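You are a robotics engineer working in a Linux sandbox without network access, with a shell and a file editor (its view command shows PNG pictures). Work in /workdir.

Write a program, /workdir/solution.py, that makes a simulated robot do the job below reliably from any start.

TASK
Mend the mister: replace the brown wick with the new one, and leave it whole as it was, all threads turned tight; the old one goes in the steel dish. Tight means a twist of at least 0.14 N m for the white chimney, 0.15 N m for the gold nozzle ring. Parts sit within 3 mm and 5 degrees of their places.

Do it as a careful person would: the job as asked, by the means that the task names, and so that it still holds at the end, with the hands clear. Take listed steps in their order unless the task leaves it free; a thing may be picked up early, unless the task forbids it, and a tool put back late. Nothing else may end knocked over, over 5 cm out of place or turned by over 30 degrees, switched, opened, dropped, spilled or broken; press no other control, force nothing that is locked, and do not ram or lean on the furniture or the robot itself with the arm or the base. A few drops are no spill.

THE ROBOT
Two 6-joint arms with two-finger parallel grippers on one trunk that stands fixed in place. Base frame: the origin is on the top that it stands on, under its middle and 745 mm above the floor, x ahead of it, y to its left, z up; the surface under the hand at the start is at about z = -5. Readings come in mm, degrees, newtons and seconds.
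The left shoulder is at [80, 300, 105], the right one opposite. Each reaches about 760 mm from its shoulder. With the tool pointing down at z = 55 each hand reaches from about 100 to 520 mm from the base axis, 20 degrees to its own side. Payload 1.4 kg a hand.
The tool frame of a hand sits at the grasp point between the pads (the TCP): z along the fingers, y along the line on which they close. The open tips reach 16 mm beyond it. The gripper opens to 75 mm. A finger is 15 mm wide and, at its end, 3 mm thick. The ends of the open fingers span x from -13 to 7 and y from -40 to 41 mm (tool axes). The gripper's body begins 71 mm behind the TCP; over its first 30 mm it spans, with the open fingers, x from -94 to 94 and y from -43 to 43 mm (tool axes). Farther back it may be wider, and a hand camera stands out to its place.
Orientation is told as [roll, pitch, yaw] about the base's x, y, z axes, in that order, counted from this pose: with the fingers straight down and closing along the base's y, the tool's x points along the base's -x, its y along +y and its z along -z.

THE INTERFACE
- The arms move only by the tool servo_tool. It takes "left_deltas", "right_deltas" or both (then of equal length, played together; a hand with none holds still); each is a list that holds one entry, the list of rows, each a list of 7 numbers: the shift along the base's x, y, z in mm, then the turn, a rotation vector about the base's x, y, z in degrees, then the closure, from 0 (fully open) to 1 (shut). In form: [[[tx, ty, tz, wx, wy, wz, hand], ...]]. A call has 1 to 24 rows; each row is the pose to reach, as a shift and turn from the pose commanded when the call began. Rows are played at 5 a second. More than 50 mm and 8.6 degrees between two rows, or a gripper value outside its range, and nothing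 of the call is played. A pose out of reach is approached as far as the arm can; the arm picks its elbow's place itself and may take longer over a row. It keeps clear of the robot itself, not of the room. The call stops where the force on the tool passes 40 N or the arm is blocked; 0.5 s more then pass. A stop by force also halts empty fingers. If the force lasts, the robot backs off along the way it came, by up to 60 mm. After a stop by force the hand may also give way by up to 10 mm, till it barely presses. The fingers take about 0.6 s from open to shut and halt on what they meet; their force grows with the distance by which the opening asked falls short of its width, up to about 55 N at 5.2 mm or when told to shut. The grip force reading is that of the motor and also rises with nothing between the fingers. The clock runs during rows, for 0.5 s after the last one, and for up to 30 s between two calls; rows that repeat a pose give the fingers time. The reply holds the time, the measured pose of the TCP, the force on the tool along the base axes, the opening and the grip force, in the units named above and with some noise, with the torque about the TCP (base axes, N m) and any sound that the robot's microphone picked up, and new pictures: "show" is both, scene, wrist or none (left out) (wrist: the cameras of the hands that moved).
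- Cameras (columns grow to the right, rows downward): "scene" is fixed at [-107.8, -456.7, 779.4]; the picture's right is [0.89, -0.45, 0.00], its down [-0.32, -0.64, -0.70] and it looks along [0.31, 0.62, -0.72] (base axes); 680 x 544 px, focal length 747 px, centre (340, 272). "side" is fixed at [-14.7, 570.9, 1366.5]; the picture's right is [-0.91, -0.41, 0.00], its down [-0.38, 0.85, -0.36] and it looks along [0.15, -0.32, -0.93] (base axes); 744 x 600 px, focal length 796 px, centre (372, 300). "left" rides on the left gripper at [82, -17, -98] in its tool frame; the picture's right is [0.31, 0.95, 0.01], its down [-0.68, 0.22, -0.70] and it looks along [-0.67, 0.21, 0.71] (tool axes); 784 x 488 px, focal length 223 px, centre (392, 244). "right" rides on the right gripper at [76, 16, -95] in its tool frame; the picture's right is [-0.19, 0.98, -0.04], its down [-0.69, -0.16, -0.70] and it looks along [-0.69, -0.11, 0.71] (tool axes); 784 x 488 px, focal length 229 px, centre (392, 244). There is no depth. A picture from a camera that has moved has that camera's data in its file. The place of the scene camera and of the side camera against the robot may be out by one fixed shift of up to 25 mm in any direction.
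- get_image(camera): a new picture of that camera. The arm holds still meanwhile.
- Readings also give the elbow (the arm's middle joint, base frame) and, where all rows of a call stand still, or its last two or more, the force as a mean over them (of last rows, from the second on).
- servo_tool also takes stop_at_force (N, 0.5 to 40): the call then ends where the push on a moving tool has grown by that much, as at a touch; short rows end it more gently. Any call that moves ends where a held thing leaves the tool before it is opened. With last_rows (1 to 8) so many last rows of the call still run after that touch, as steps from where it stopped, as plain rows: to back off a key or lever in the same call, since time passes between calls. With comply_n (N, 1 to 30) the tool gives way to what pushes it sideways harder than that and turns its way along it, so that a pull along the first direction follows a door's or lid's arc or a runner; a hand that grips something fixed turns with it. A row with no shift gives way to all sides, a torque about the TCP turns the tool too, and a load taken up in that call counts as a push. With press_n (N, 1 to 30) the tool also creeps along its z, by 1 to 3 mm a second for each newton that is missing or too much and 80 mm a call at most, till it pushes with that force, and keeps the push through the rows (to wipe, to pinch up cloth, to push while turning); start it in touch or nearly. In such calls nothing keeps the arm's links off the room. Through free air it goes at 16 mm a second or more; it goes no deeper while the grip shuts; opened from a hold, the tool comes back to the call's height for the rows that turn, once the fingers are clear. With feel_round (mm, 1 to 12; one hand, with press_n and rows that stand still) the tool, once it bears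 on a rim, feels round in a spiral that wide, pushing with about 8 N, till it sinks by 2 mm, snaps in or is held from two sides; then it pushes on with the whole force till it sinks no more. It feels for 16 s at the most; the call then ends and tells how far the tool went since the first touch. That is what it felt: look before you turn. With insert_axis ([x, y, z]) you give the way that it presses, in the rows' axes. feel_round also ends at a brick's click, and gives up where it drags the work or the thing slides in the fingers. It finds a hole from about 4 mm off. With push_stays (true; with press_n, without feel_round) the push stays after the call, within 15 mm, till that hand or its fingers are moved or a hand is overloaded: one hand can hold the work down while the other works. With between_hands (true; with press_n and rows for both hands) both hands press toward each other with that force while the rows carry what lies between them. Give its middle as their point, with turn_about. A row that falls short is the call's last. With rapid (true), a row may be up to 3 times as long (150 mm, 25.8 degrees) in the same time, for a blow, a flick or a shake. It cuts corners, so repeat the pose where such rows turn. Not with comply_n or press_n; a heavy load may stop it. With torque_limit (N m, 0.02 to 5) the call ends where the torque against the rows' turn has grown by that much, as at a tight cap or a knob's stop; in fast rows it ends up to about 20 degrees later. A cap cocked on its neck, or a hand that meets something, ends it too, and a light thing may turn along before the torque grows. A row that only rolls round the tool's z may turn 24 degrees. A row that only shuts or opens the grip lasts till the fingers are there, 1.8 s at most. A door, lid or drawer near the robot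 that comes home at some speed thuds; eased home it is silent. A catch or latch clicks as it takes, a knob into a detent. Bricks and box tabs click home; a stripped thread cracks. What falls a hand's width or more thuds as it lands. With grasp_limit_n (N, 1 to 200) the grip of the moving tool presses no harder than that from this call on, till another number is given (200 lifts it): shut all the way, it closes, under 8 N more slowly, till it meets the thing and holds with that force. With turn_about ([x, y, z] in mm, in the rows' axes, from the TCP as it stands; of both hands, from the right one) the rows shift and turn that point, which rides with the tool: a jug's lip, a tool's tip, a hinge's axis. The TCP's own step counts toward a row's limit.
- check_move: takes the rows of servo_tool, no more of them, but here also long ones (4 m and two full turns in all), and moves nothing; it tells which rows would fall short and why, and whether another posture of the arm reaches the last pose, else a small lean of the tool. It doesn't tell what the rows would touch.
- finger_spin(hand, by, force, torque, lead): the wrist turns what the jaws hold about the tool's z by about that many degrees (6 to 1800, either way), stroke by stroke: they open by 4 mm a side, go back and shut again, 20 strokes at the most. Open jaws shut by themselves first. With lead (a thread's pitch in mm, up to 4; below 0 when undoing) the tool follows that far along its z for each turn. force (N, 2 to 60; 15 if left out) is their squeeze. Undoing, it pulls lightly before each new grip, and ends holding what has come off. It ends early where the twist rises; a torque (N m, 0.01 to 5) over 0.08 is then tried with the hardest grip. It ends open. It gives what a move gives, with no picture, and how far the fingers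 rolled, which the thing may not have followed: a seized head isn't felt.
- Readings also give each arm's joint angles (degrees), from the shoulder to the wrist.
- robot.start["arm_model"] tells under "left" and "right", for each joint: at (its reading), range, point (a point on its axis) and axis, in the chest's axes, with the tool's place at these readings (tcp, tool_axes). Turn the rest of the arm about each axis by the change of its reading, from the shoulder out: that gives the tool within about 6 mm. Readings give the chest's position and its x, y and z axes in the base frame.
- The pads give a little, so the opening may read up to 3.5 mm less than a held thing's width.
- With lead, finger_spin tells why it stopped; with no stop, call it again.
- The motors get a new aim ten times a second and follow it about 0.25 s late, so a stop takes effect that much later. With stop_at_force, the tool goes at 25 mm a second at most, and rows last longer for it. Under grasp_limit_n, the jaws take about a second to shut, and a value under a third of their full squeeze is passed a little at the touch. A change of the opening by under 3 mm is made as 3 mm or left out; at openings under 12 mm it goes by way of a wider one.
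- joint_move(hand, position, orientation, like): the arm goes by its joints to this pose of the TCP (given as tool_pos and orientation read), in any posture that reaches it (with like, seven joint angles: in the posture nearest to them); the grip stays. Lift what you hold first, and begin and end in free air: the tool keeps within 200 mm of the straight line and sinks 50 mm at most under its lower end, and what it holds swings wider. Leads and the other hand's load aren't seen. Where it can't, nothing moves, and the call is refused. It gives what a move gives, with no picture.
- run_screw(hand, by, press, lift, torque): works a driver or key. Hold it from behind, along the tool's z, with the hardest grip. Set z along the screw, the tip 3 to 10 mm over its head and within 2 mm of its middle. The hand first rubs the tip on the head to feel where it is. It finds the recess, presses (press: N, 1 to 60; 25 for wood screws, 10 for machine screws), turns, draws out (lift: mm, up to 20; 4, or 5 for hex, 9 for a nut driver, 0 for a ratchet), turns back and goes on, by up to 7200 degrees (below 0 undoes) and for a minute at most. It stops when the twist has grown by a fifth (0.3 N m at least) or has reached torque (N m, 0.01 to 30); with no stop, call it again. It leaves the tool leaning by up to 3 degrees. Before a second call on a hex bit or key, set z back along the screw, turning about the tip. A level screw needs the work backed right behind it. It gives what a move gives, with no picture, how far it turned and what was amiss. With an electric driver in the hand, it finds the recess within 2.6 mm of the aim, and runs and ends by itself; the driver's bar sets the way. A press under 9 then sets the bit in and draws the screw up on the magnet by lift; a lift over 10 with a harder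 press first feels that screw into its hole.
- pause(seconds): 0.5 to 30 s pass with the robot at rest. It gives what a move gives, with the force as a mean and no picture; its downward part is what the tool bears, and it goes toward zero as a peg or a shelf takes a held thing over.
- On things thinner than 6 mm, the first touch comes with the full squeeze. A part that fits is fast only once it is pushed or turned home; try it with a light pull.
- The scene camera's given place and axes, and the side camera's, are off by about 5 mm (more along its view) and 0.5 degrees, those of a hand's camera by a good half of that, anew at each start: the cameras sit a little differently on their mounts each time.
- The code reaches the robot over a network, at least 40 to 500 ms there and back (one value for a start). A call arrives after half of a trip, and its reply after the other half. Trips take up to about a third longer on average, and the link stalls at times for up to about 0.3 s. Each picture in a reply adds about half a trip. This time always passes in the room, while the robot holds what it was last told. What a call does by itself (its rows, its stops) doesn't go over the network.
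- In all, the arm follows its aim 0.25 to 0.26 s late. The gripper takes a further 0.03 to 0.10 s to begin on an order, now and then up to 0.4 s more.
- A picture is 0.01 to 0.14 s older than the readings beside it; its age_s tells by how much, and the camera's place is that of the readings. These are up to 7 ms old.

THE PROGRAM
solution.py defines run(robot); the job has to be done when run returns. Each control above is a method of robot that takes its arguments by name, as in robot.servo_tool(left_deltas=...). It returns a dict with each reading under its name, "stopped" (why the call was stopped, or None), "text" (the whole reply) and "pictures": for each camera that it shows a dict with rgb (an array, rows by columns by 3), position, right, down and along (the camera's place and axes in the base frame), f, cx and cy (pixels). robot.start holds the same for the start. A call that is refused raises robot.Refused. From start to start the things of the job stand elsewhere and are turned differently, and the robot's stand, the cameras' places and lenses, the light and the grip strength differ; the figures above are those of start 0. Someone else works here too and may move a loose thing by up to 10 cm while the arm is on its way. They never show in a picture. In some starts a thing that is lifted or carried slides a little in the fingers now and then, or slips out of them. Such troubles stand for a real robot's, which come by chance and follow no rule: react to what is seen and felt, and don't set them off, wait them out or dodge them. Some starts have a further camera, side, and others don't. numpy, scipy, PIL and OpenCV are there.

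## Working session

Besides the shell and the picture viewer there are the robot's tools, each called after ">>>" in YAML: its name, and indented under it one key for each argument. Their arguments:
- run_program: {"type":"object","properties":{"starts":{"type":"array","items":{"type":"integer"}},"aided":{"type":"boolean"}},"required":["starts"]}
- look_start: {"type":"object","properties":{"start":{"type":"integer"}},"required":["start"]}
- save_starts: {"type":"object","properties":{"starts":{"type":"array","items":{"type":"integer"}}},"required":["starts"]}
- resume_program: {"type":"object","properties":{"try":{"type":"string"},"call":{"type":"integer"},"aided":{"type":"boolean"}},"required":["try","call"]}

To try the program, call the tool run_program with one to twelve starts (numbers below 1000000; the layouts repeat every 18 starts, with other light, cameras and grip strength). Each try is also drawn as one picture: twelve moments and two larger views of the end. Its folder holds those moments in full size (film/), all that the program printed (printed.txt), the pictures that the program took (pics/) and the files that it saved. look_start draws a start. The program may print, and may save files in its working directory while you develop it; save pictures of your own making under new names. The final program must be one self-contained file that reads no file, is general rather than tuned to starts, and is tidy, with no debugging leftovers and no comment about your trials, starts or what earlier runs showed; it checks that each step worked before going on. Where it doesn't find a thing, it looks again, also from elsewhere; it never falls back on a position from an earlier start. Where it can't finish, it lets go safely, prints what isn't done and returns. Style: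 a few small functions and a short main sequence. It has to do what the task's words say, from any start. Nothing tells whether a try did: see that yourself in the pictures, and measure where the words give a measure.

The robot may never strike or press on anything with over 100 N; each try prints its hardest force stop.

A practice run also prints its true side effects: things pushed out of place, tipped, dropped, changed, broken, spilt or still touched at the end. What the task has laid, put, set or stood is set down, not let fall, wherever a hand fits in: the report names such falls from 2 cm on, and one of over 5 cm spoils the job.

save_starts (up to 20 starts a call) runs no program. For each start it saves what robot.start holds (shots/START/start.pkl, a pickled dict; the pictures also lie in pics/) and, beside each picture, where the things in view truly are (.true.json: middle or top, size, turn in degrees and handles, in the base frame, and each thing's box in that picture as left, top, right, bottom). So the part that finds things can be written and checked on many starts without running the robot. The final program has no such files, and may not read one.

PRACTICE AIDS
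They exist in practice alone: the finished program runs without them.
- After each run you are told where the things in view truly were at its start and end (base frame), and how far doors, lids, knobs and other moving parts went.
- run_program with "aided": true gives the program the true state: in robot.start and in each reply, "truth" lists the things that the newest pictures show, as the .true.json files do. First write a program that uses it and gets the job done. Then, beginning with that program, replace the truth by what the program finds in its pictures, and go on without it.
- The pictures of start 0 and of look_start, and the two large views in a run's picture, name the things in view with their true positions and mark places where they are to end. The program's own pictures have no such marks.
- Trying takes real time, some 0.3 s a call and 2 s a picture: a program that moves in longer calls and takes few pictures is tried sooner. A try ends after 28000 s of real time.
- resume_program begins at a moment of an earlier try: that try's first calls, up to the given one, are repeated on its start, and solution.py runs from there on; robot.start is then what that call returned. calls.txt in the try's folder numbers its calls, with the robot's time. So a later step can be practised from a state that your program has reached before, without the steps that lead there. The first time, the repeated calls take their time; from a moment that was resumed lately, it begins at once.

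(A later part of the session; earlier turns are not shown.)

```bash
cd /workdir && cat src/g_job.py
```

```text
# ---------------------------------------------------------------- taking and setting down

TIP = np.array([0.0, 0.0, 15.0])  # between the fingertips, in the tool frame


@dataclass(frozen=True)
class Grip:
    """How a part is handled; lengths at scale 1."""
    tips: float  # the height on the standing part to which the fingertips reach down
    lying: float  # the height at which it is taken when it does not stand
    width: float
    squeeze: float
    tilts: tuple  # leans of the tool against the standing part, the best first
    press: float = 0  # on a thread: the push that keeps the tank from turning along
    proud: float = 0  # on a thread: how far above its seat the part rests before it is turned


GRIPS = {WICK: Grip(65.5, 70, 9.2, 15, (30, 20, 10, 0, 40)),
         HEAD: Grip(65.5, 74, 24.8, 25, (0, 15, 30, 45)),
         CHIMNEY: Grip(70, 74, 37.8, 200, (0, 12, 24), 16, 5),
         COVER: Grip(106.5, 110, 32.6, 200, (25, 32, 18, 10)),
         RING: Grip(121.3, 124.5, 28.8, 200, (0, 15, 30), 12, 2.7)}
GRIPS[OLD_WICK] = GRIPS[WICK]


def in_fingers(thing, tilt):
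    """The top part of a thing as it should lie in the tool frame."""
    shape = thing.shapes[-1]
    height, depth = (GRIPS[shape].tips, 0) if thing.axis[2] > 0.5 else (GRIPS[shape].lying, 0.27 * shape.radius)
    return thing.part.placed(height, TIP - depth * UP, rot([0, tilt, 0]) @ -UP)


def align(held, turn, goal):
    """The tool pose nearest to `turn` that brings a body in the tool frame to the pose of another."""
    turn = swing(turn @ held.axis, goal.axis) @ turn
    return goal.origin - turn @ held.origin, turn


def stances(hand, held, goal, rise, skip):
    """Ways to do so: (cost, tool axes, joint pose `rise` higher), the best first."""
    way = bearing(goal.axis)
    turns = (rot(heading(way + 90) * angle(UP, goal.axis)) @ rot(UP * (way + np.arange(0, 360, 10))[:, None])
             @ swing(DOWN @ held.axis, UP) @ DOWN)
    (q, miss), (above, short) = (hand.arm.solve(goal.origin - turns @ held.origin + up * UP, turns, hand.limits) for up in (0, rise))
    gaps = np.minimum(hand.clearance(q, skip, low=True), hand.clearance(above, skip, low=True))
    cost = (np.maximum(45 - gaps, 0) / 10 + np.maximum(20 - gaps, 0) / 5 + short / 3 + (q[:, 5] / 70) ** 2
            + length(above - hand.q) / 200)
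    level = np.abs(turns[:, 2, 1]) < 0.1 + np.abs(held.axis[1])
    good = level & (miss < 0.5) & (short < (20 if COVER in held.shapes else 9)) & (gaps > 0)
    return [(cost[i], turns[i], above[i]) for i in np.argsort(cost) if good[i]]


def depth_in(thing):
    """How far the top part of a thing has to rise to be clear of the rest."""
    *rest, shape = thing.shapes
    return thing.scale * (max([s.top for s in rest] + [shape.foot]) - shape.foot)


def headroom(thing):
    """How far it is lifted before it travels."""
    return depth_in(thing) + 14 + 0.3 * thing.shapes[-1].radius


def grasps(hand, name, for_mister):
    """Ways to take the top part of a thing: (cost, tool axes, joint pose above it, part in the tool frame)."""
    thing, mister = hand.room.things[name], hand.room.things["mister"]
    shape, ways = thing.shapes[-1], []
    if thing.axis[2] > 0.5:
        rise = max(headroom(thing), thing.scale * (shape.top - GRIPS[shape].tips) + 14)
        tilts = (0,) if name == "mister" and GRIPS[shape].press else GRIPS[shape].tilts
    else:
        rise = thing.scale * shape.radius + 25
        tilts = (145, -145, 155, -155) if thing.axis[2] < -0.5 else (55, -55, 62, -62, 68, -68, 80, -80, 100, -100)
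    for rank, tilt in enumerate(tilts):
        held = in_fingers(thing, tilt)
        onward = stances(hand, held, mister, headroom(mister.plus(shape)), ["mister"]) if for_mister else [(0,)]
        if onward:
            ways += [(cost + onward[0][0] + rank, turn, q, held) for cost, turn, q in stances(hand, held, thing, rise, [name])]
    return sorted(ways, key=lambda way: way[0])


def open_for(hand, thing):
    hand.open(GRIPS[thing.shapes[-1]].width * thing.scale + 26)


def reach_for(hand, name, for_mister=False):
    """Bring the open fingers round the top part of a thing; returns the part as it should lie in them."""
    things = hand.room.things
    open_for(hand, things[name])
    for _ in range(4):
        ways = grasps(hand, name, for_mister) or grasps(hand, name, False)
        _, turn, _, held = ways[hand.travel([way[2] for way in ways])]
        moved = fit_thing(hand.view(), hand, name)
        if moved is not None and moved < 15:
            p, turn = align(held, turn, things[name])
            hand.glide(np.r_[p[:2], hand.p[2]], turn, 2)
            hand.glide(p + (4 if things[name].axis[2] > 0.5 else 9) * UP, turn, 2)
            return held
        find_again(hand, name)
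    raise Failed(f"the {name} could not be reached")


def clasp(hand, name, held):
    """Centre the fingers on the top part of a thing and shut them; returns whether they hold it."""
    things, turn, grip = hand.room.things, hand.turn, GRIPS[held.shapes[0]]
    on_side = abs(things[name].axis[2]) < 0.5
    for _ in range(3):
        if fit_thing(hand.view(), hand, name, unsure_top=name == "mister" and grip.press) is None:
            return False
        p, turn = align(held, turn, things[name])
        miss = length((p - hand.p)[:2])
        hand.glide(p + 3 * on_side * UP, turn)
        if miss < 4:
            break
    if on_side:
        lower(hand, p, turn, 1)
    hand.shut(grip.squeeze)
    return -4 < hand.width - grip.width * held.scale < 2.5


def pull_off(hand, name):
    """Lift the clasped top part clear of the rest of a thing. Returns False if a thread still holds it."""
    hand.ease()
    things, p, turn = hand.room.things, hand.p, hand.turn
    thing = things.pop(name)
    part = hand.in_tool(thing.part)
    part = part.placed(GRIPS[part.shapes[0]].lying, part.at(GRIPS[part.shapes[0]].lying) * [1, 0, 1], unit(part.axis * [1, 0, 1]))
    hand.held, hand.held_width = part, hand.width
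    if thing.rest.shapes:
        things[name] = thing.rest
    if name == "mister" and GRIPS[part.shapes[0]].press:
        hand.glide(p + 10 * UP, turn, 2)
        rest = locate(hand.view(), thing.rest.shifted(4 * UP), (2, 2, 8), 1.5, [hand.load])[1]
        if rest.origin[2] - thing.origin[2] > 5:
            lower(hand, p, turn, 1)
            things[name] = thing
            return False
        hand.held = hand.held.shifted(GRIPS[part.shapes[0]].proud * part.scale * part.axis)
    hand.move(hand.line(p + (headroom(thing) + 4) * UP, turn, 5))
    return True


def take(hand, name, for_mister=False):
    for _ in range(3):
        if clasp(hand, name, reach_for(hand, name, for_mister)):
            return pull_off(hand, name)
        let_go(hand)
    raise Failed(f"the fingers did not get hold of the {name}")


def let_go(hand, over=None):
    """Open the fingers and lift them off a body."""
    hand.open(min(hand.width + 24, 75))
    hand.move(hand.line(hand.p + (max(over.top[2] - hand.p[2], 0) + 35 if over else 45) * UP, hand.turn, 10))


def fit_held(hand, view):
    """Update how the held part lies in the fingers."""
    firm, slid = (locate(view, hand.load, slack, lean, axes=hand.turn) for slack, lean in (((1.5, 0.7, 1.5), 1.5), ((6, 1, 6), 8)))
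    share, body = slid if slid[0] > firm[0] + 0.08 else firm
    if share > 0.4:
        hand.held = hand.in_tool(body)


def lower(hand, p, turn, beyond=8):
    """Go down to a pose and a little beyond, till the hand bears on something. Returns the way left to the pose."""
    start, free, lag = hand.p[2], hand.read("ft_force")[2], 0.0
    for _ in range(60):
        z = hand.p[2]
        step = np.clip(min(z - p[2] - 5, start - z - 8), 2, 10)
        hand.play(hand.line(np.r_[p[:2], z - step], turn, 2.6), stop_at_force=12)
        lag, left = max(0.8 * lag + min(step - z + hand.p[2], 2.5), 0), hand.p[2] - p[2]
        if hand.read("ft_force")[2] - free > (5.5 if left < 3 else 12) or lag > 5 or left < -beyond:
            break
    hand.ease(free)
    return left


def free_spots(hand, radius):
    """Places on the table with room for a part, the best first."""
    room = hand.room
    spots = hand.arm.base + grid(*[np.arange(-450, 451, 15)] * 2, [room.table])
    gaps = np.minimum(np.min([room.distance(spots + z * UP) for z in (10, 80)], 0), room.dish.beyond(spots)) - radius
    inside, reach = room.top.depth(spots), length(spots - hand.arm.base)
    cost = (np.maximum(75 - gaps, 0) + 0.12 * length(spots - room.things["mister"].origin) + 0.2 * np.abs(reach - 270)
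            + np.maximum(radius + 50 - inside, 0) + 0.4 * np.maximum(radius + 90 - room.dish.beyond(spots), 0))
    order = np.argsort(cost)
    return spots[order[((gaps > 12) & (inside > 20 + radius / 3) & (reach < 460))[order]]]


def ways_to_park(hand, held):
    """Ways to stand a part on the table: (cost, tool axes, joint pose above, the part there), the best first."""
    shape = held.shapes[0]
    spots = free_spots(hand, shape.radius * held.scale)
    goals = [held.placed(shape.foot, spot, UP) for spot in spots[:200:1 + min(len(spots) // 40, 4)]]
    return sorted([(cost + 0.25 * rank, turn, q, goal) for rank, goal in enumerate(goals)
                   for cost, turn, q in stances(hand, held, goal, 30, [])[:2]], key=lambda way: way[0])


def park(hand):
    """Stand the held part on the table, leaving room for the cover."""
    things, shape = hand.room.things, hand.held.shapes[0]
    if COVER in things["mister"].shapes:
        things.update({"room": way[3] for way in ways_to_park(hand, in_fingers(things["mister"], 25))[:1]})
    ways = ways_to_park(hand, hand.held)
    things.pop("room", None)
    _, turn, _, goal = ways[hand.travel([way[2] for way in ways])]
    fit_held(hand, hand.view())
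    p, turn = align(hand.held, turn, goal)
    hand.glide(p + 8 * UP, turn, 3)
    lower(hand, p, turn, 14)
    things[shape.name] = part = hand.load.placed(shape.foot, hand.load.foot, UP)
    let_go(hand, part)


def put_on(hand):
    """Bring the held part to its place on the mister, without letting go."""
    things, shape = hand.room.things, hand.held.shapes[0]
    clear, proud = depth_in(things["mister"].plus(shape)), GRIPS[shape].proud * hand.held.scale
    for attempt in range(5):
        if attempt or shape is COVER:
            find_again(hand, "mister")
        ways = stances(hand, hand.held, things["mister"], headroom(things["mister"].plus(shape)), ["mister"])
        turn = ways[hand.travel([way[2] for way in ways])][1]
        for gap in (9, 4):
            view = hand.view()
            fit_held(hand, view)
            if shape is not COVER and fit_thing(view, hand, "mister") is None:
                break
            p, turn = align(hand.held, turn, things["mister"])
            hand.glide(p + (clear + gap) * UP, turn, spot=hand.held.foot)
        else:
            if lower(hand, p + proud * UP, turn) < 3.5:
                things["mister"], hand.held = things["mister"].plus(shape), None
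                return
            hand.move(hand.line(p + headroom(things["mister"].plus(shape)) * UP, turn, 5))
    raise Failed(f"the {shape.name} does not go on")


def ways_to_lay(hand, places, level, inside):
    """Tool poses that hold the load about on its side, just above a level, the best first.

    `inside` tells for the load's two ends how well they lie within bounds.
    """
    held, n = hand.held, len(places)
    turns, spare = random_turns(n, 38) @ DOWN, np.maximum(RANDOM.normal(0, 12, n), 0)
    halves, steep = turns @ (held.top - held.middle), np.abs(turns @ held.axis)[:, 2]
    fall = np.abs(halves[:, 2]) + spare
    middles = np.c_[places[:, :2], level + held.shapes[0].radius * held.scale * np.sqrt(1 - steep ** 2) + fall]
    p, within = middles - turns @ held.middle, inside(middles + halves, middles - halves)
    p, turns, fall, steep, within = (x[(within > 14) & (fall < 40)] for x in (p, turns, fall, steep, within))
    (q, miss), (above, short) = (hand.arm.solve(p + up * UP, turns, hand.limits) for up in (0, 45))
    gaps = np.minimum(hand.clearance(q, low=True), hand.clearance(above))
    fingers = (hand.balls(q)[:, LINK_BALLS:LINK_BALLS + 8] @ [0, 0, 1, -1]).min(1) - level
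    cost = (np.maximum(fall, 11) + 40 * np.maximum(steep - 0.35, 0) + 0.8 * np.maximum(18 - gaps, 0)
            + 0.3 * np.maximum(30 - within, 0) + short + np.maximum(6 - fingers, 0))
    return [(p[i], turns[i], above[i]) for i in np.argsort(cost) if miss[i] < 0.5 and gaps[i] > 3 and fingers[i] > 0]


def lay(hand, p, turn):
    hand.glide(p + 10 * UP, turn, 3)
    lower(hand, p, turn, 4)
    hand.open(hand.width + 10)
    hand.move(hand.line(hand.p + 60 * UP, hand.turn, 8))


def lay_in_dish(hand):
    room = hand.room
    if not any(meet_dish(hand, room.dish.centre) for _ in range(4)):
        raise Failed("the dish is not to be seen")
    fit_held(hand, hand.view())
    dish = room.dish
    ways = ways_to_lay(hand, dish.centre + RANDOM.normal(0, 18, (6000, 3)), room.table + DISH_FLOOR,
                       lambda top, foot: -np.maximum(dish.beyond(top), dish.beyond(foot)))
    p, turn, _ = ways[hand.travel([way[2] for way in ways])]
    meet_dish(hand, dish.centre, hand.view())
    lay(hand, p + (room.dish.centre - dish.centre) * [1, 1, 0], turn)


def lay_handy(hand):
    """Lay the held part on its side, its top towards the arm, so that it can be stood up from there."""
    place = free_spots(hand, 50)[0]
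    ways = ways_to_lay(hand, np.tile(place, (8000, 1)), hand.room.table,
                       lambda top, foot: 60 * unit(top - foot) @ unit((hand.arm.base - place) * [1, 1, 0]))
    p, turn, _ = ways[hand.travel([way[2] for way in ways])]
    shape = hand.held.shapes[0]
    lay(hand, p, turn)
    find_loose(hand, shape, place)


# ---------------------------------------------------------------- threads

def stroke_range(hand):
    """The tool's axes at the clockwise end of the widest free turn about the mister, and that turn's size."""
    mister = hand.room.things["mister"]
    turns = rot(UP * (bearing(mister.origin - hand.arm.base) + np.arange(-110, 111, 5))[:, None]) @ DOWN
    q, miss = hand.arm.solve(mister.origin - turns @ in_fingers(mister, 0).origin, turns, hand.limits)
    free = (miss < 0.5) & (np.abs(q[:, 5]) < 108) & (hand.clearance(q, ["mister"]) > 18)
    runs = [(min(np.argmin(np.r_[free[i:], False]) - 1, 35), i) for i in range(len(free))]
    steps, first = max(runs, key=lambda run: (run[0], -abs(run[1] + run[0] / 2 - 22)))
    if steps < 8:
        raise Failed("there is no room to turn the hand")
    return turns[first], 5 * steps


def spin(hand, by, step=7.5, **options):
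    """Turn the tool about the vertical through its fingertips."""
    angles = np.linspace(0, by, 2 + int(abs(by) / step))[1:, None]
    turns, roll = rot(UP * angles) @ hand.turn, hand.arm.chain(hand.q[None])[3][0, 5, 2] * np.eye(6)[5]
    path = hand.arm.solve(hand.p + hand.turn @ TIP - turns @ TIP, turns, hand.limits, hand.q + angles * roll)[0]
    return hand.play(path, **options)


def regrip(hand, clockwise):
    """Clasp the mister's top part anew, at the start of a stroke, and bear down. Returns the stroke's size."""
    things = hand.room.things
    held = in_fingers(things["mister"], 0)
    for _ in range(3):
        open_for(hand, things["mister"])
        turn, size = stroke_range(hand)
        p, turn = align(held, rot(UP * size * clockwise) @ turn, things["mister"])
        if length(hand.p - p) > 15 or angle(hand.turn[:, 2], -UP) > 6:
            let_go(hand, things["mister"])
            reach_for(hand, "mister")
            continue
        hand.move(hand.line(p + 2 * UP, hand.turn))
        now, then = ((bearing(-axes[:, 0]) - bearing(p - hand.arm.base) + 180) % 360 for axes in (hand.turn, turn))
        spin(hand, then - now)
        hand.glide(p, turn, 2)
        if clasp(hand, "mister", held):
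            hand.servo(np.zeros((3, 6)), press_n=GRIPS[held.shapes[0]].press)
            return size
        let_go(hand, things["mister"])
        reach_for(hand, "mister")
    raise Failed(f"the fingers did not get hold of the {held.shapes[0].name}")


def unscrew(hand):
    """Undo the mister's top part and lift it off."""
    shape, turned = reach_for(hand, "mister").shapes[0], 0
    while turned < 2200:
        size = regrip(hand, False)
        jammed = spin(hand, size, press_n=GRIPS[shape].press, **({"torque_limit": 0.3} if turned > 500 else {}))
        turned += size
        if (jammed or turned > 950) and pull_off(hand, "mister"):
            return
    raise Failed(f"the {shape.name} does not come off")


def tighten(hand, size, press):
    """Turn on in small steps while the twist rises; returns whether it is tight, and the twist as read."""
    twists = [0.0]
    while size > 0 and (len(twists) < 10 or twists[-1] > 0.15):
        step = 2.5 if twists[-1] > 0.18 or len(twists) == 1 else 5
        spin(hand, -step, press_n=press)
        twists.append(hand.read("ft_torque")[2])
        if twists[-1] > 0.45 or min(twists[-2:]) > 0.31:
            return True, twists[-1]
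        size -= step
    return False, twists[-1]


def screw_down(hand):
    """Turn the mister's top part till it is tight."""
    shape = hand.room.things["mister"].shapes[-1]
    press, snug, turned = GRIPS[shape].press, False, 0
    while turned < 2200:
        size = regrip(hand, True)
        if snug:
            tight, twist = tighten(hand, size, press + 4)
            if tight:
                return
            snug, turned = twist > 0.15, turned + 50
        else:
            snug = spin(hand, -size, 7.5 if turned < 300 else 4, press_n=press, torque_limit=0.14)
            turned += size
    raise Failed(f"the {shape.name} does not get tight")


# ---------------------------------------------------------------- checks and mishaps

def sits(view, mister, slack=3.5):
    """Whether the mister's top part shows within some millimetres of its place."""
    rest = locate(view, mister.rest, (3, 3, 2), 1, [mister.part])[1]
    seat = rest.plus(mister.shapes[-1]).part
    share, part = locate(view, seat, (2, 2, slack), 2.5, [rest])
    return share > FOUND and length(part.middle - seat.middle) < slack and angle(part.axis, UP) < 5


def find_dropped(hand):
    """Find a part that slipped: back in its seat, or loose."""
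    things, lost, shape, used = hand.room.things, hand.load, hand.held.shapes[0], []
    let_go(hand)
    for _ in range(2 if length((things["mister"].origin - lost.middle)[:2]) < 70 + shape.radius else 0):
        bare, things["mister"] = things["mister"], things["mister"].plus(shape)
        view = hand.look_at(bare.top, 60, 190, used, ["mister"])
        fit_thing(view, hand, "mister", 30)
        if sits(view, things["mister"], 4 + 1.3 * GRIPS[shape].proud):
            return
        things["mister"] = bare
        fit_thing(view, hand, "mister", 30)
    if shape is WICK and length((things["stand"].origin - lost.middle)[:2]) < 30:
        things["stand"] = things["stand"].plus(WICK)
        find_again(hand, "stand")
    else:
        find_loose(hand, shape, lost.middle)


def wick_in_dish(hand):
    room, used = hand.room, []
    for _ in range(3):
        view = hand.look_at(room.dish.centre, 70, 200, used)
        if any(room.dish.beyond(spot) < -5 for _, spot in warm_spots(view, room.table + 10, 9)):
            return True
    return False


def hand_for(hand, *places):
    """The hand to work at some places: this one, unless the other reaches them much better."""
    def strain(h):
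        return max(length((place - h.arm.base)[:2]) + 5 * max(85 - rod_distance(0 * UP, h.arm.base, place * [1, 1, 0]), 0)
                   for place in places)

    if strain(hand) < max(strain(hand.other) + 60, 520):
        return hand
    hand.rise()
    return call_in(hand.other)


def call_in(hand):
    """Raise the second hand and bring its frame into line with the first's."""
    things = hand.room.things
    if hand.home is None:
        hand.rise()
        known = things["mister"]
        if not calibrate(hand, (25, 25, 6, 0.004)):
            raise Failed(f"the {hand.side} hand does not see the mister")
        if length(known.origin - things["mister"].origin) < 35:
            hand.arm.shift, things["mister"] = known.origin - things["mister"].origin, known
            hand.correct(hand.offset)
    return hand


@contextmanager
def working(hand, *places):
    """Lends the hand that suits the places, and finds again what slips out of it."""
    worker = hand_for(hand, *places)
    try:
        yield worker
    except Slipped:
        find_dropped(worker)
    if worker is not hand:
        worker.rise()


# ---------------------------------------------------------------- the job

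def take_off(hand, shape):
    """Take the mister's top part off and stand it on the table."""
    for _ in range(3):
        with working(hand, hand.room.things["mister"].origin) as worker:
            if GRIPS[shape].press:
                unscrew(worker)
            else:
                take(worker, "mister")
            park(worker)
        if shape.name in hand.room.things:
            return
    raise Failed(f"the {shape.name} keeps slipping")


def discard_wick(hand):
    room = hand.room
    for _ in range(4):
        name = OLD_WICK.name if OLD_WICK.name in room.things else "mister"
        with working(hand, room.things[name].middle, room.dish.centre) as worker:
            take(worker, name)
            lay_in_dish(worker)
            if not wick_in_dish(worker):
                find_loose(worker, OLD_WICK, room.dish.centre)
        if OLD_WICK.name in room.things and room.dish.beyond(room.things[OLD_WICK.name].middle) < 0:
            del room.things[OLD_WICK.name]
        if OLD_WICK.name not in room.things and OLD_WICK not in room.things["mister"].shapes:
            return
    raise Failed("the old wick did not get into the dish")


def put_back(hand, shape):
    """Put a part on the mister, screw it down if it has a thread, and see that it sits."""
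    things = hand.room.things
    for _ in range(6):
        if shape not in things["mister"].shapes:
            name = shape.name if shape.name in things else "stand"
            with working(hand, things[name].middle, things["mister"].origin) as worker:
                take(worker, name, True)
                if not stances(worker, worker.held, things["mister"], 16, ["mister"]):
                    lay_handy(worker)
                    continue
                put_on(worker)
                if not GRIPS[shape].press or worker is not hand:
                    let_go(worker, things["mister"])
        if shape in things["mister"].shapes:
            if GRIPS[shape].press:
                screw_down(hand)
                let_go(hand, things["mister"])
            used = []
            if any(sits(hand.look_at(things["mister"].part.middle, 60, 170, used, ["mister"]), things["mister"]) for _ in range(3)):
                return
            take_off(hand, shape)
    raise Failed(f"the {shape.name} does not sit")


def give_up(hands):
    """Set down what is held and lift the hands clear, as far as that is possible."""
    for hand in hands:
        if hand.home is not None:
            with suppress(Failed, Slipped, hand.robot.Refused):
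                if hand.held:
                    (lay_handy if hand.held.shapes[0] in (WICK, OLD_WICK) else park)(hand)
            with suppress(Failed, hand.robot.Refused):
                let_go(hand)
                hand.rise()


def run(robot):
    room = Room()
    left, right = hands = [Hand(robot, side, room) for side in ("left", "right")]
    left.other, right.other = right, left
    try:
        hand = explore(robot, hands)
        for shape in (RING, COVER, CHIMNEY, HEAD):
            take_off(hand, shape)
        discard_wick(hand)
        for shape in (WICK, HEAD, CHIMNEY, COVER, RING):
            put_back(hand, shape)
        hand.rise()
    except (Failed, robot.Refused) as trouble:
        print(f"The mister is not mended: {trouble}.")
        give_up(hands)
```

```bash
cd /workdir && cat src/d_arm.py src/e_hand.py
```

```text
# ---------------------------------------------------------------- kinematics and clearance

LINK_BALLS = 14
# The trunk's foot and post and the arms' foot plates, as rods with a radius.
FIXTURES = (([0, 0, -50], [0, 0, 40], 60), ([0, 0, 70], [-175, 0, 560], 26),
            ([60, 215, -25], [60, 385, -25], 58), ([60, -215, -25], [60, -385, -25], 58))
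LEAFLET = np.array([[side * 210, *edge] for side in (1, -1) for edge in ((-96, 0), (40, 268), (97, 0))])
DISH_FLOOR, DISH_RIM, DISH_CORNER = 4, 23, 18


class Arm:
    """The geometry of one arm. Joint angles come as arrays of n by 6."""

    def __init__(self, start, side):
        model, chest = start["arm_model"][side], np.array(start["chest position"])
        self.used = np.ptp(model["range"], axis=1) > 0
        self.at, self.range, self.points, self.axes = (
            np.array(model[key], float)[self.used] for key in ("at", "range", "point", "axis"))
        self.points += chest
        self.base = self.points[0] * [1, 1, 0]
        self.tcp, self.turn = chest + model["tcp"], rot(rotvec(np.transpose(model["tool_axes"])))
        self.shift = np.zeros(3)  # brings this arm's frame into line with the other's

    def chain(self, q):
        """Tool position and axes, and a point and the axis of each joint."""
        turn, shift = np.tile(np.eye(3), (len(q), 1, 1)), np.tile(self.shift, (len(q), 1))
        points, axes = [], []
        for point, axis, by in zip(self.points, unit(self.axes), (q - self.at).T):
            points.append(turn @ point + shift)
            axes.append(turn @ axis)
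            turn = turn @ rot(by[:, None] * axis)
            shift = points[-1] - turn @ point
        return turn @ self.tcp + shift, turn @ self.turn, np.stack(points, 1), np.stack(axes, 1)

    def solve(self, p, turn, limits, seed=None):
        """Joint angles for tool poses, and how far each is missed. At a joint's limit the tool leans."""
        turn = np.reshape(turn, (-1, 3, 3))
        p = np.broadcast_to(p, (len(turn), 3))
        q = np.zeros((len(p), 6)) + ((0, 20, 80, 60, 90, 0) if seed is None else seed)
        if seed is None:
            q[:, 0] = self.axes[0, 2] * bearing(p - 150 * turn[:, :, 2] - self.base)
        for _ in range(30):
            tool, axes, points, joints = self.chain(q)
            miss = np.c_[p - tool, 0.7 * rotvec(turn @ axes.transpose(0, 2, 1))]
            slope = np.concatenate([np.radians(np.cross(joints, tool[:, None] - points)), 0.7 * joints], 2)
            for _ in range(2):
                step = np.linalg.solve(slope @ slope.transpose(0, 2, 1) + 0.005 * np.eye(6), slope @ miss[..., None])[..., 0]
                slope[(q <= limits[:, 0]) & (step < 0) | (q >= limits[:, 1]) & (step > 0)] = 0
            q = np.clip(q + step / np.maximum(np.abs(step).max(1, keepdims=True) / 25, 1), *limits.T)
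            if np.abs(step).max() < 0.005:
                break
        return q, length(miss * [1, 1, 1, 1.4, 1.4, 1.4])

    def balls(self, q, carried):
        """Balls (x, y, z, radius) that cover the links, then those carried in the tool frame."""
        p, turn, points, axes = self.chain(q)
        shoulder, elbow, wrist = points[:, 1], points[:, 2], points[:, 3]
        hump = elbow + 60 * np.cross(unit(wrist - elbow), axes[:, 2]) + 0.15 * (wrist - elbow)
        centres = [a + (b - a) * t for a, b in ((shoulder, elbow), (hump, wrist)) for t in np.linspace(0, 1, 6)]
        centres += [points[:, 4] + axes[:, 4] * out for out in (-35, 15)]
        links = np.concatenate([np.stack(centres, 1), np.full((len(q), LINK_BALLS, 1), 42)], 2)
        carried = np.tile(carried, (len(q), 1, 1))
        carried[..., :3] = carried[..., :3] @ turn.transpose(0, 2, 1) + p[:, None]
        return np.concatenate([links, carried], 1)


def gripper_balls(width, camera):
    """Balls (x, y, z, radius) in the tool frame that cover a gripper and, last, its camera."""
    finger = np.array([[0, 0, 9, 7], [-5, 1, -2, 12], [-12, 4, -20, 19], [-22, 11, -48, 28]], float)
    body = [[-44, 0, -85, 50], [-44, 0, -125, 42], [25, camera[1] / 2, -120, 20], [*(camera + [6, 0, -9]), 28]]
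    return np.vstack([(finger + [0, width / 2, 0, 0]) * [1, side, 1, 1] for side in (1, -1)] + [body])


def rod_distance(points, a, b):
    along = np.clip(((points - a) * (b - a)).sum(-1) / ((b - a) ** 2).sum(-1), 0, 1)
    return length(points - a - along[..., None] * (b - a))


@dataclass
class Dish:
    centre: np.ndarray
    yaw: float
    size: tuple

    def beyond(self, points):
        """How far points lie outside the rim, seen from above."""
        out = np.abs((points - self.centre)[..., :2] @ rot(UP * self.yaw)[:2, :2]) - np.array(self.size) / 2 + DISH_CORNER
        return length(np.maximum(out, 0)) + np.minimum(out.max(-1), 0) - DISH_CORNER


class Area:
    """The convex hull of discs, seen from above."""
    WAYS = heading(np.arange(0, 360, 5))[:, :2].T

    def __init__(self):
        self.extent = np.full(72, -1e4)

    def add(self, centres, radii):
        self.extent = np.maximum(self.extent, (np.atleast_2d(centres)[:, :2] @ self.WAYS + np.reshape(radii, (-1, 1))).max(0))

    def depth(self, points):
        return (self.extent - points[..., :2] @ self.WAYS).min(-1)


class Room:
    """What is known of the table and the things on it."""

    def __init__(self):
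        self.table = -5.0
        self.floor = 285.0  # the height that hands keep above what has not been found yet
        self.leaflet = None  # foot centre and axes
        self.dish = None
        self.things = {}
        self.top, self.air = Area(), Area()  # where there is sure to be table, and to be no wall
        for a, b, _ in FIXTURES[:1] + FIXTURES[2:]:
            self.top.add(np.mean([a, b], 0), 30)
            self.air.add([a, b], 100)

    def cover(self, centres, top, air):
        self.top.add(centres, top)
        self.air.add(centres, air)

    def distance(self, points, skip=()):
        """A lower bound of the distance from points to the things on the table."""
        gaps = [rod_distance(points, np.array(a), np.array(b)) - r for a, b, r in FIXTURES]
        if self.leaflet:
            u, n, z = np.moveaxis((points - self.leaflet[0]) @ self.leaflet[1], -1, 0)
            gaps.append(np.max([np.abs(u) - 210, n - 97, z - 265, -(n + 96) * 0.89 + z * 0.45], 0) - 12)
        if self.dish:
            out = [np.abs(self.dish.beyond(points) + 4) - 4, points[..., 2] - self.table - DISH_RIM]
            gaps.append(np.hypot(*np.maximum(out, 0)))
        for name, body in self.things.items():
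            if name not in skip:
                r, z = body.local(points[..., None, :])
                for shape in body.shapes:
                    out = [r - shape.drums[0], np.maximum(z - shape.drums[1], shape.foot - z)]
                    gaps.append(body.scale * np.hypot(*np.maximum(out, 0)).min(-1))
        return np.min(gaps, 0)


# ---------------------------------------------------------------- moving a hand

class Hand:
    """One arm with its gripper and camera. Poses are readings corrected by the joint offsets."""
    FRICTION = np.array([0.03, 0.1, 0.1, 0.5, 0.3, 0.5])  # degrees by which each joint trails

    def __init__(self, robot, side, room):
        self.robot, self.side, self.room = robot, side, room
        self.arm = Arm(robot.start, side)
        self.other = None  # the other hand
        self.home = None  # joint angles of the raised rest pose, once the arm has been there
        self.offset, self.slack = np.zeros(6), np.zeros(6)
        self.closure = 0.0
        self.held, self.held_width = None, 0.0  # the body in the fingers, in the tool frame
        self.note(robot.start)
        view = View(robot.start["pictures"][side])
        self.camera = (view.eye - self.p) @ self.turn + mount_error(view, self.p, self.turn, self.width)
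        self.camera_axes = view.axes @ self.turn
        balls = self.balls(self.q[None])[0]
        room.air.add(balls[:, :3], balls[:, 3] + 10)

    def read(self, name):
        return np.array(self.reply[f"{self.side}_{name}"], float)

    def note(self, reply):
        self.reply = reply
        self.width = self.read("width")
        turn = Rotation.from_euler("xyz", self.read("orientation"), degrees=True).as_matrix() @ DOWN
        seed = self.read("joint angles")[self.arm.used]
        self.motors = self.arm.solve(self.read("tool_pos") + self.arm.shift, turn, self.arm.range + [-5, 5], seed)[0][0]
        self.correct(self.offset)

    def correct(self, offset):
        self.offset, self.q = offset, self.motors + offset
        self.p, self.turn = self.pose(self.q)
        self.limits = self.arm.range + [2, -2] + offset[:, None]

    def pose(self, q):
        (p,), (turn,), _, _ = self.arm.chain(q[None])
        return p, turn

    def in_tool(self, body):
        return body.moved(self.turn.T, -self.p @ self.turn)

    @property
    def load(self):
        """The held body in the base frame."""
        return self.held.moved(self.turn, self.p)

    def view(self, picture=None):
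        view = View(picture or self.robot.get_image(camera=self.side)["pictures"][self.side])
        view.motors = self.motors
        self.place_camera(view)
        hide_hand(view, self.p, self.turn, self.width)
        return view

    def place_camera(self, view):
        p, turn = self.pose(view.motors + self.offset)
        view.eye, view.axes = p + turn @ self.camera, self.camera_axes @ turn.T

    def servo(self, rows, **options):
        rows = [[*map(float, row), float(self.closure)] for row in rows]
        self.note(self.robot.servo_tool(**{f"{self.side}_deltas": [rows]}, **options))
        stopped = self.reply["stopped"]
        if self.held and (self.width < self.held_width - 4 or "left the tool" in str(stopped)):
            raise Slipped()
        return stopped

    def ease(self, free=0.0):
        """Take back the push with which the hand bears down."""
        for _ in range(2):
            push = self.read("ft_force")[2] - free
            if push > 5:
                self.play([self.nudged(push / 4.5 * UP)])

    def open(self, width):
        self.held = None
        self.ease()
        self.closure = np.clip(1 - width / 75, 0, 1)
        self.servo(np.zeros((1, 6)))

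    def shut(self, squeeze):
        self.closure = 1
        for _ in range(3):
            if not self.servo(np.zeros((2, 6)), grasp_limit_n=squeeze):
                break

    def play(self, path, **options):
        """Run through joint poses, the command leading each joint by its friction. Returns why it stopped."""
        aims, last = [self.motors + self.slack], self.q
        for q in path:
            self.slack, last = np.clip(self.slack + 8 * (q - last), -self.FRICTION, self.FRICTION), q
            aims.append(q - self.offset + self.slack)
        if np.abs(np.diff(aims, axis=0)).max() > 35:
            raise Failed(f"the {self.side} arm would have to swing round")
        p, turn = self.arm.chain(np.array(aims))[:2]
        steps = np.maximum(length(np.diff(p, axis=0)) / 42, length(rotvec(turn[1:] @ turn[:-1].transpose(0, 2, 1))) / 8.2)
        rows = [row for a, b, n in zip(aims, aims[1:], steps) for row in np.linspace(a, b, 2 + int(n))[1:]]
        p, turn = self.arm.chain(np.array(aims[:1] + rows + aims[-1:]))[:2]
        for i in range(0, len(rows), 24):
            stopped = self.servo(np.c_[p[i + 1:i + 25] - p[i], rotvec(turn[i + 1:i + 25] @ turn[i].T)], **options)
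            if stopped:
                self.slack = np.zeros(6)
                return stopped
        self.slack = np.clip(aims[-1] - self.motors, -self.FRICTION, self.FRICTION)

    def move(self, path):
        if self.play(path):
            raise Failed(f"the {self.side} arm was stopped: {self.reply['stopped']}")

    def line(self, p, turn, step=15):
        """Joint poses along the straight way to a tool pose."""
        by = rotvec(turn @ self.turn.T)
        t = np.linspace(0, 1, 2 + int(max(length(p - self.p) / step, length(by) / 5)))[1:, None]
        return self.arm.solve(self.p + t * (p - self.p), rot(t * by) @ self.turn, self.limits, self.q)[0]

    def nudged(self, shift):
        """The joint pose that shifts the tool a little without the wrist, whose joints stick more."""
        _, _, (points,), (axes,) = self.arm.chain(self.q[None])
        slope = np.radians(np.cross(axes[:3], self.p - points[:3]))
        return self.q + np.r_[np.linalg.solve(slope @ slope.T + 0.01 * np.eye(3), slope @ shift), 0, 0, 0]

    def glide(self, p, turn=None, tolerance=0.8, spot=(0, 0, 15)):
        """Go straight to a pose, and take up what the soft joints leave undone at a spot of the tool."""
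        turn = self.turn if turn is None else turn
        for _ in range(6):
            path = self.line(p, turn)
            aim, axes = self.pose(path[-1])
            miss = aim + axes @ spot - self.p - self.turn @ spot
            if length(miss) > 5 or length(rotvec(axes @ self.turn.T) * [1, 1, 0.3]) > 1.2:
                self.move(path)
            elif length(miss) > tolerance:
                self.move([self.nudged(miss)])
            else:
                break

    def balls(self, q):
        """Balls round the arm, the gripper and what it holds."""
        gripper = gripper_balls(self.width, self.camera)
        return self.arm.balls(q, np.vstack([gripper, self.held.balls()]) if self.held else gripper)

    def clearance(self, q, skip=(), low=False):
        """The least distance to the room and to the robot itself, for each joint pose.

        With `low`, the fingers and their load may come down to the table.
        """
        room, balls = self.room, self.balls(q)
        centres, radii = balls[..., :3], balls[..., 3]
        others = np.vstack([self.other.balls(self.other.q[None])[0], [*(self.other.arm.base + 40 * UP), 55]])
        gaps = [(room.distance(centres, skip) - radii)[:, 2:], room.air.depth(centres) - radii + 25,
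                (centres[..., 2] - radii - room.floor + 100 * (low & (radii < 22)))[:, 6:],
                (cdist(centres.reshape(-1, 3), others[:, :3]) - others[:, 3]).min(1).reshape(radii.shape) - radii]
        for a, b in ((self.arm.base, centres[:, :1]), (centres[:, :1], centres[:, 5:6])):
            gaps.append((rod_distance(centres, a, b) - radii - 30)[:, LINK_BALLS:])
        return np.concatenate(gaps, 1).min(1)

    def between(self, *corners):
        """Joint poses through the corners, close enough together to be rows."""
        parts = []
        for a, b in zip(corners, corners[1:]):
            p, turn = self.arm.chain(np.linspace(a, b, 9))[:2]
            rows = max(length(np.diff(p, axis=0)).max() / 30, length(rotvec(turn[1:] @ turn[:-1].transpose(0, 2, 1))).max() / 6.5)
            parts.append(np.linspace(a, b, 2 + int(8 * rows))[1:])
        return np.vstack(parts)

    def route(self, goal, margin=30):
        """A short joint path to the goal that keeps clear of things and, with a load, does not tip it much."""
        ends = self.clearance(np.array([self.q, goal]))
        best = (np.inf, None)
        for attempt in range(400):
            corners = np.linspace(self.q, goal, 2 + min(attempt, 1) + attempt % 2 * (attempt > 50))
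            noise = RANDOM.normal(size=corners[1:-1].shape) * [12, 12, 15, 20, 12, 20] * RANDOM.uniform(0.2, 2.5)
            corners[1:-1] = np.clip(corners[1:-1] + noise, *self.limits.T)
            path = self.between(*corners)
            if len(path) < best[0]:
                gaps, rows = self.clearance(path), np.arange(len(path))
                least = np.minimum(ends[0] - 3 + 2 * rows, ends[1] - 3 + 2 * rows[::-1])
                cost = len(path) + 0.5 * np.maximum(margin - gaps, 0).sum()
                if self.held:
                    p, turn = self.arm.chain(path)[:2]
                    cost += 20 * length((turn @ self.held.axis)[:, :2]).max() + 3 * (self.room.top.depth(p) < 20).sum()
                if cost < best[0] and np.all(gaps > np.minimum(least, 12)):
                    best = cost, path
            if attempt % 100 == 0 and best[1] is not None and (attempt or gaps.min() > min(*ends - 1, margin)):
                break
        return best[1]

    def travel(self, goals):
        """Go to the first of some joint poses to which there is a free way, and return its index."""
        for i, goal in enumerate(goals[:5]):
            path = self.route(goal)
            if path is not None:
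                self.move(path)
                return i
        raise Failed(f"the {self.side} arm has no free way")

    def sight(self, q, points, skip):
        """For each joint pose: the share of the points that the camera sees, and the camera's place."""
        p, turn = self.arm.chain(q)[:2]
        eyes, local = p + turn @ self.camera, (points - p[:, None]) @ turn
        x, y, z = np.moveaxis((local - self.camera) @ self.camera_axes.T, -1, 0)
        seen = (np.abs(x) < 1.45 * z) & (np.abs(y) < 0.92 * z)
        for *centre, radius in [*gripper_balls(self.width, self.camera)[:-2], *(self.held.balls() if self.held else [])]:
            seen &= rod_distance(np.array(centre), self.camera, local) > radius
        for t in np.linspace(0.1, 0.8, 8):
            seen &= self.room.distance(eyes[:, None] + t * (points - eyes[:, None]), skip) > 0
        return seen.mean(1), eyes

    def look_at(self, target, radius, distance, used, skip=()):
        """A picture of a ball from about that distance, in a posture unlike those in the list `used`."""
        n = 2500
        turn = random_turns(n, 8) @ swing(DOWN @ self.held.axis, UP) @ DOWN if self.held else random_turns(n, 24) @ DOWN
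        ray = unit(RANDOM.uniform([-1.1, -0.8, 1], [1.1, 0.1, 1], (n, 3))) @ self.camera_axes
        spot = self.camera + ray * distance * np.exp(RANDOM.exponential(0.4, (n, 1)))
        q = self.arm.solve(target - np.einsum("nij,nj->ni", turn, spot), turn, self.limits)[0]
        gaps = self.clearance(q)
        q, gaps = q[gaps > 15], gaps[gaps > 15]
        seen, eyes = self.sight(q, target + radius * np.vstack([heading(np.arange(0, 360, 60)), UP / 2, 0 * UP]), skip)
        cost = (6 * (1 - seen) + 2 * np.abs(np.log(length(eyes - target) / distance)) + (unit(eyes - target)[:, 2] - 0.8) ** 2 / 0.08
                + length(q - self.q) / 150 + np.maximum(45 - gaps, 0) / 30
                + sum(2.5 * np.exp(-(length(q - old) / 70) ** 2) for old in used))
        self.travel(q[np.argsort(cost)])
        used.append(self.q)
        return self.view()

    def rise(self):
        """Go up to the rest pose, the first time from the start pose."""
        if self.home is None:
            self.move(self.line(np.r_[self.p[:2], max(self.p[2], 170)], self.turn))
            self.move(self.line(np.r_[self.p[:2], 325], rot(UP * bearing(self.p - self.arm.base)) @ rot([0, -40, 0]) @ DOWN))
            self.home = self.q
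        else:
            self.travel([self.home])
```

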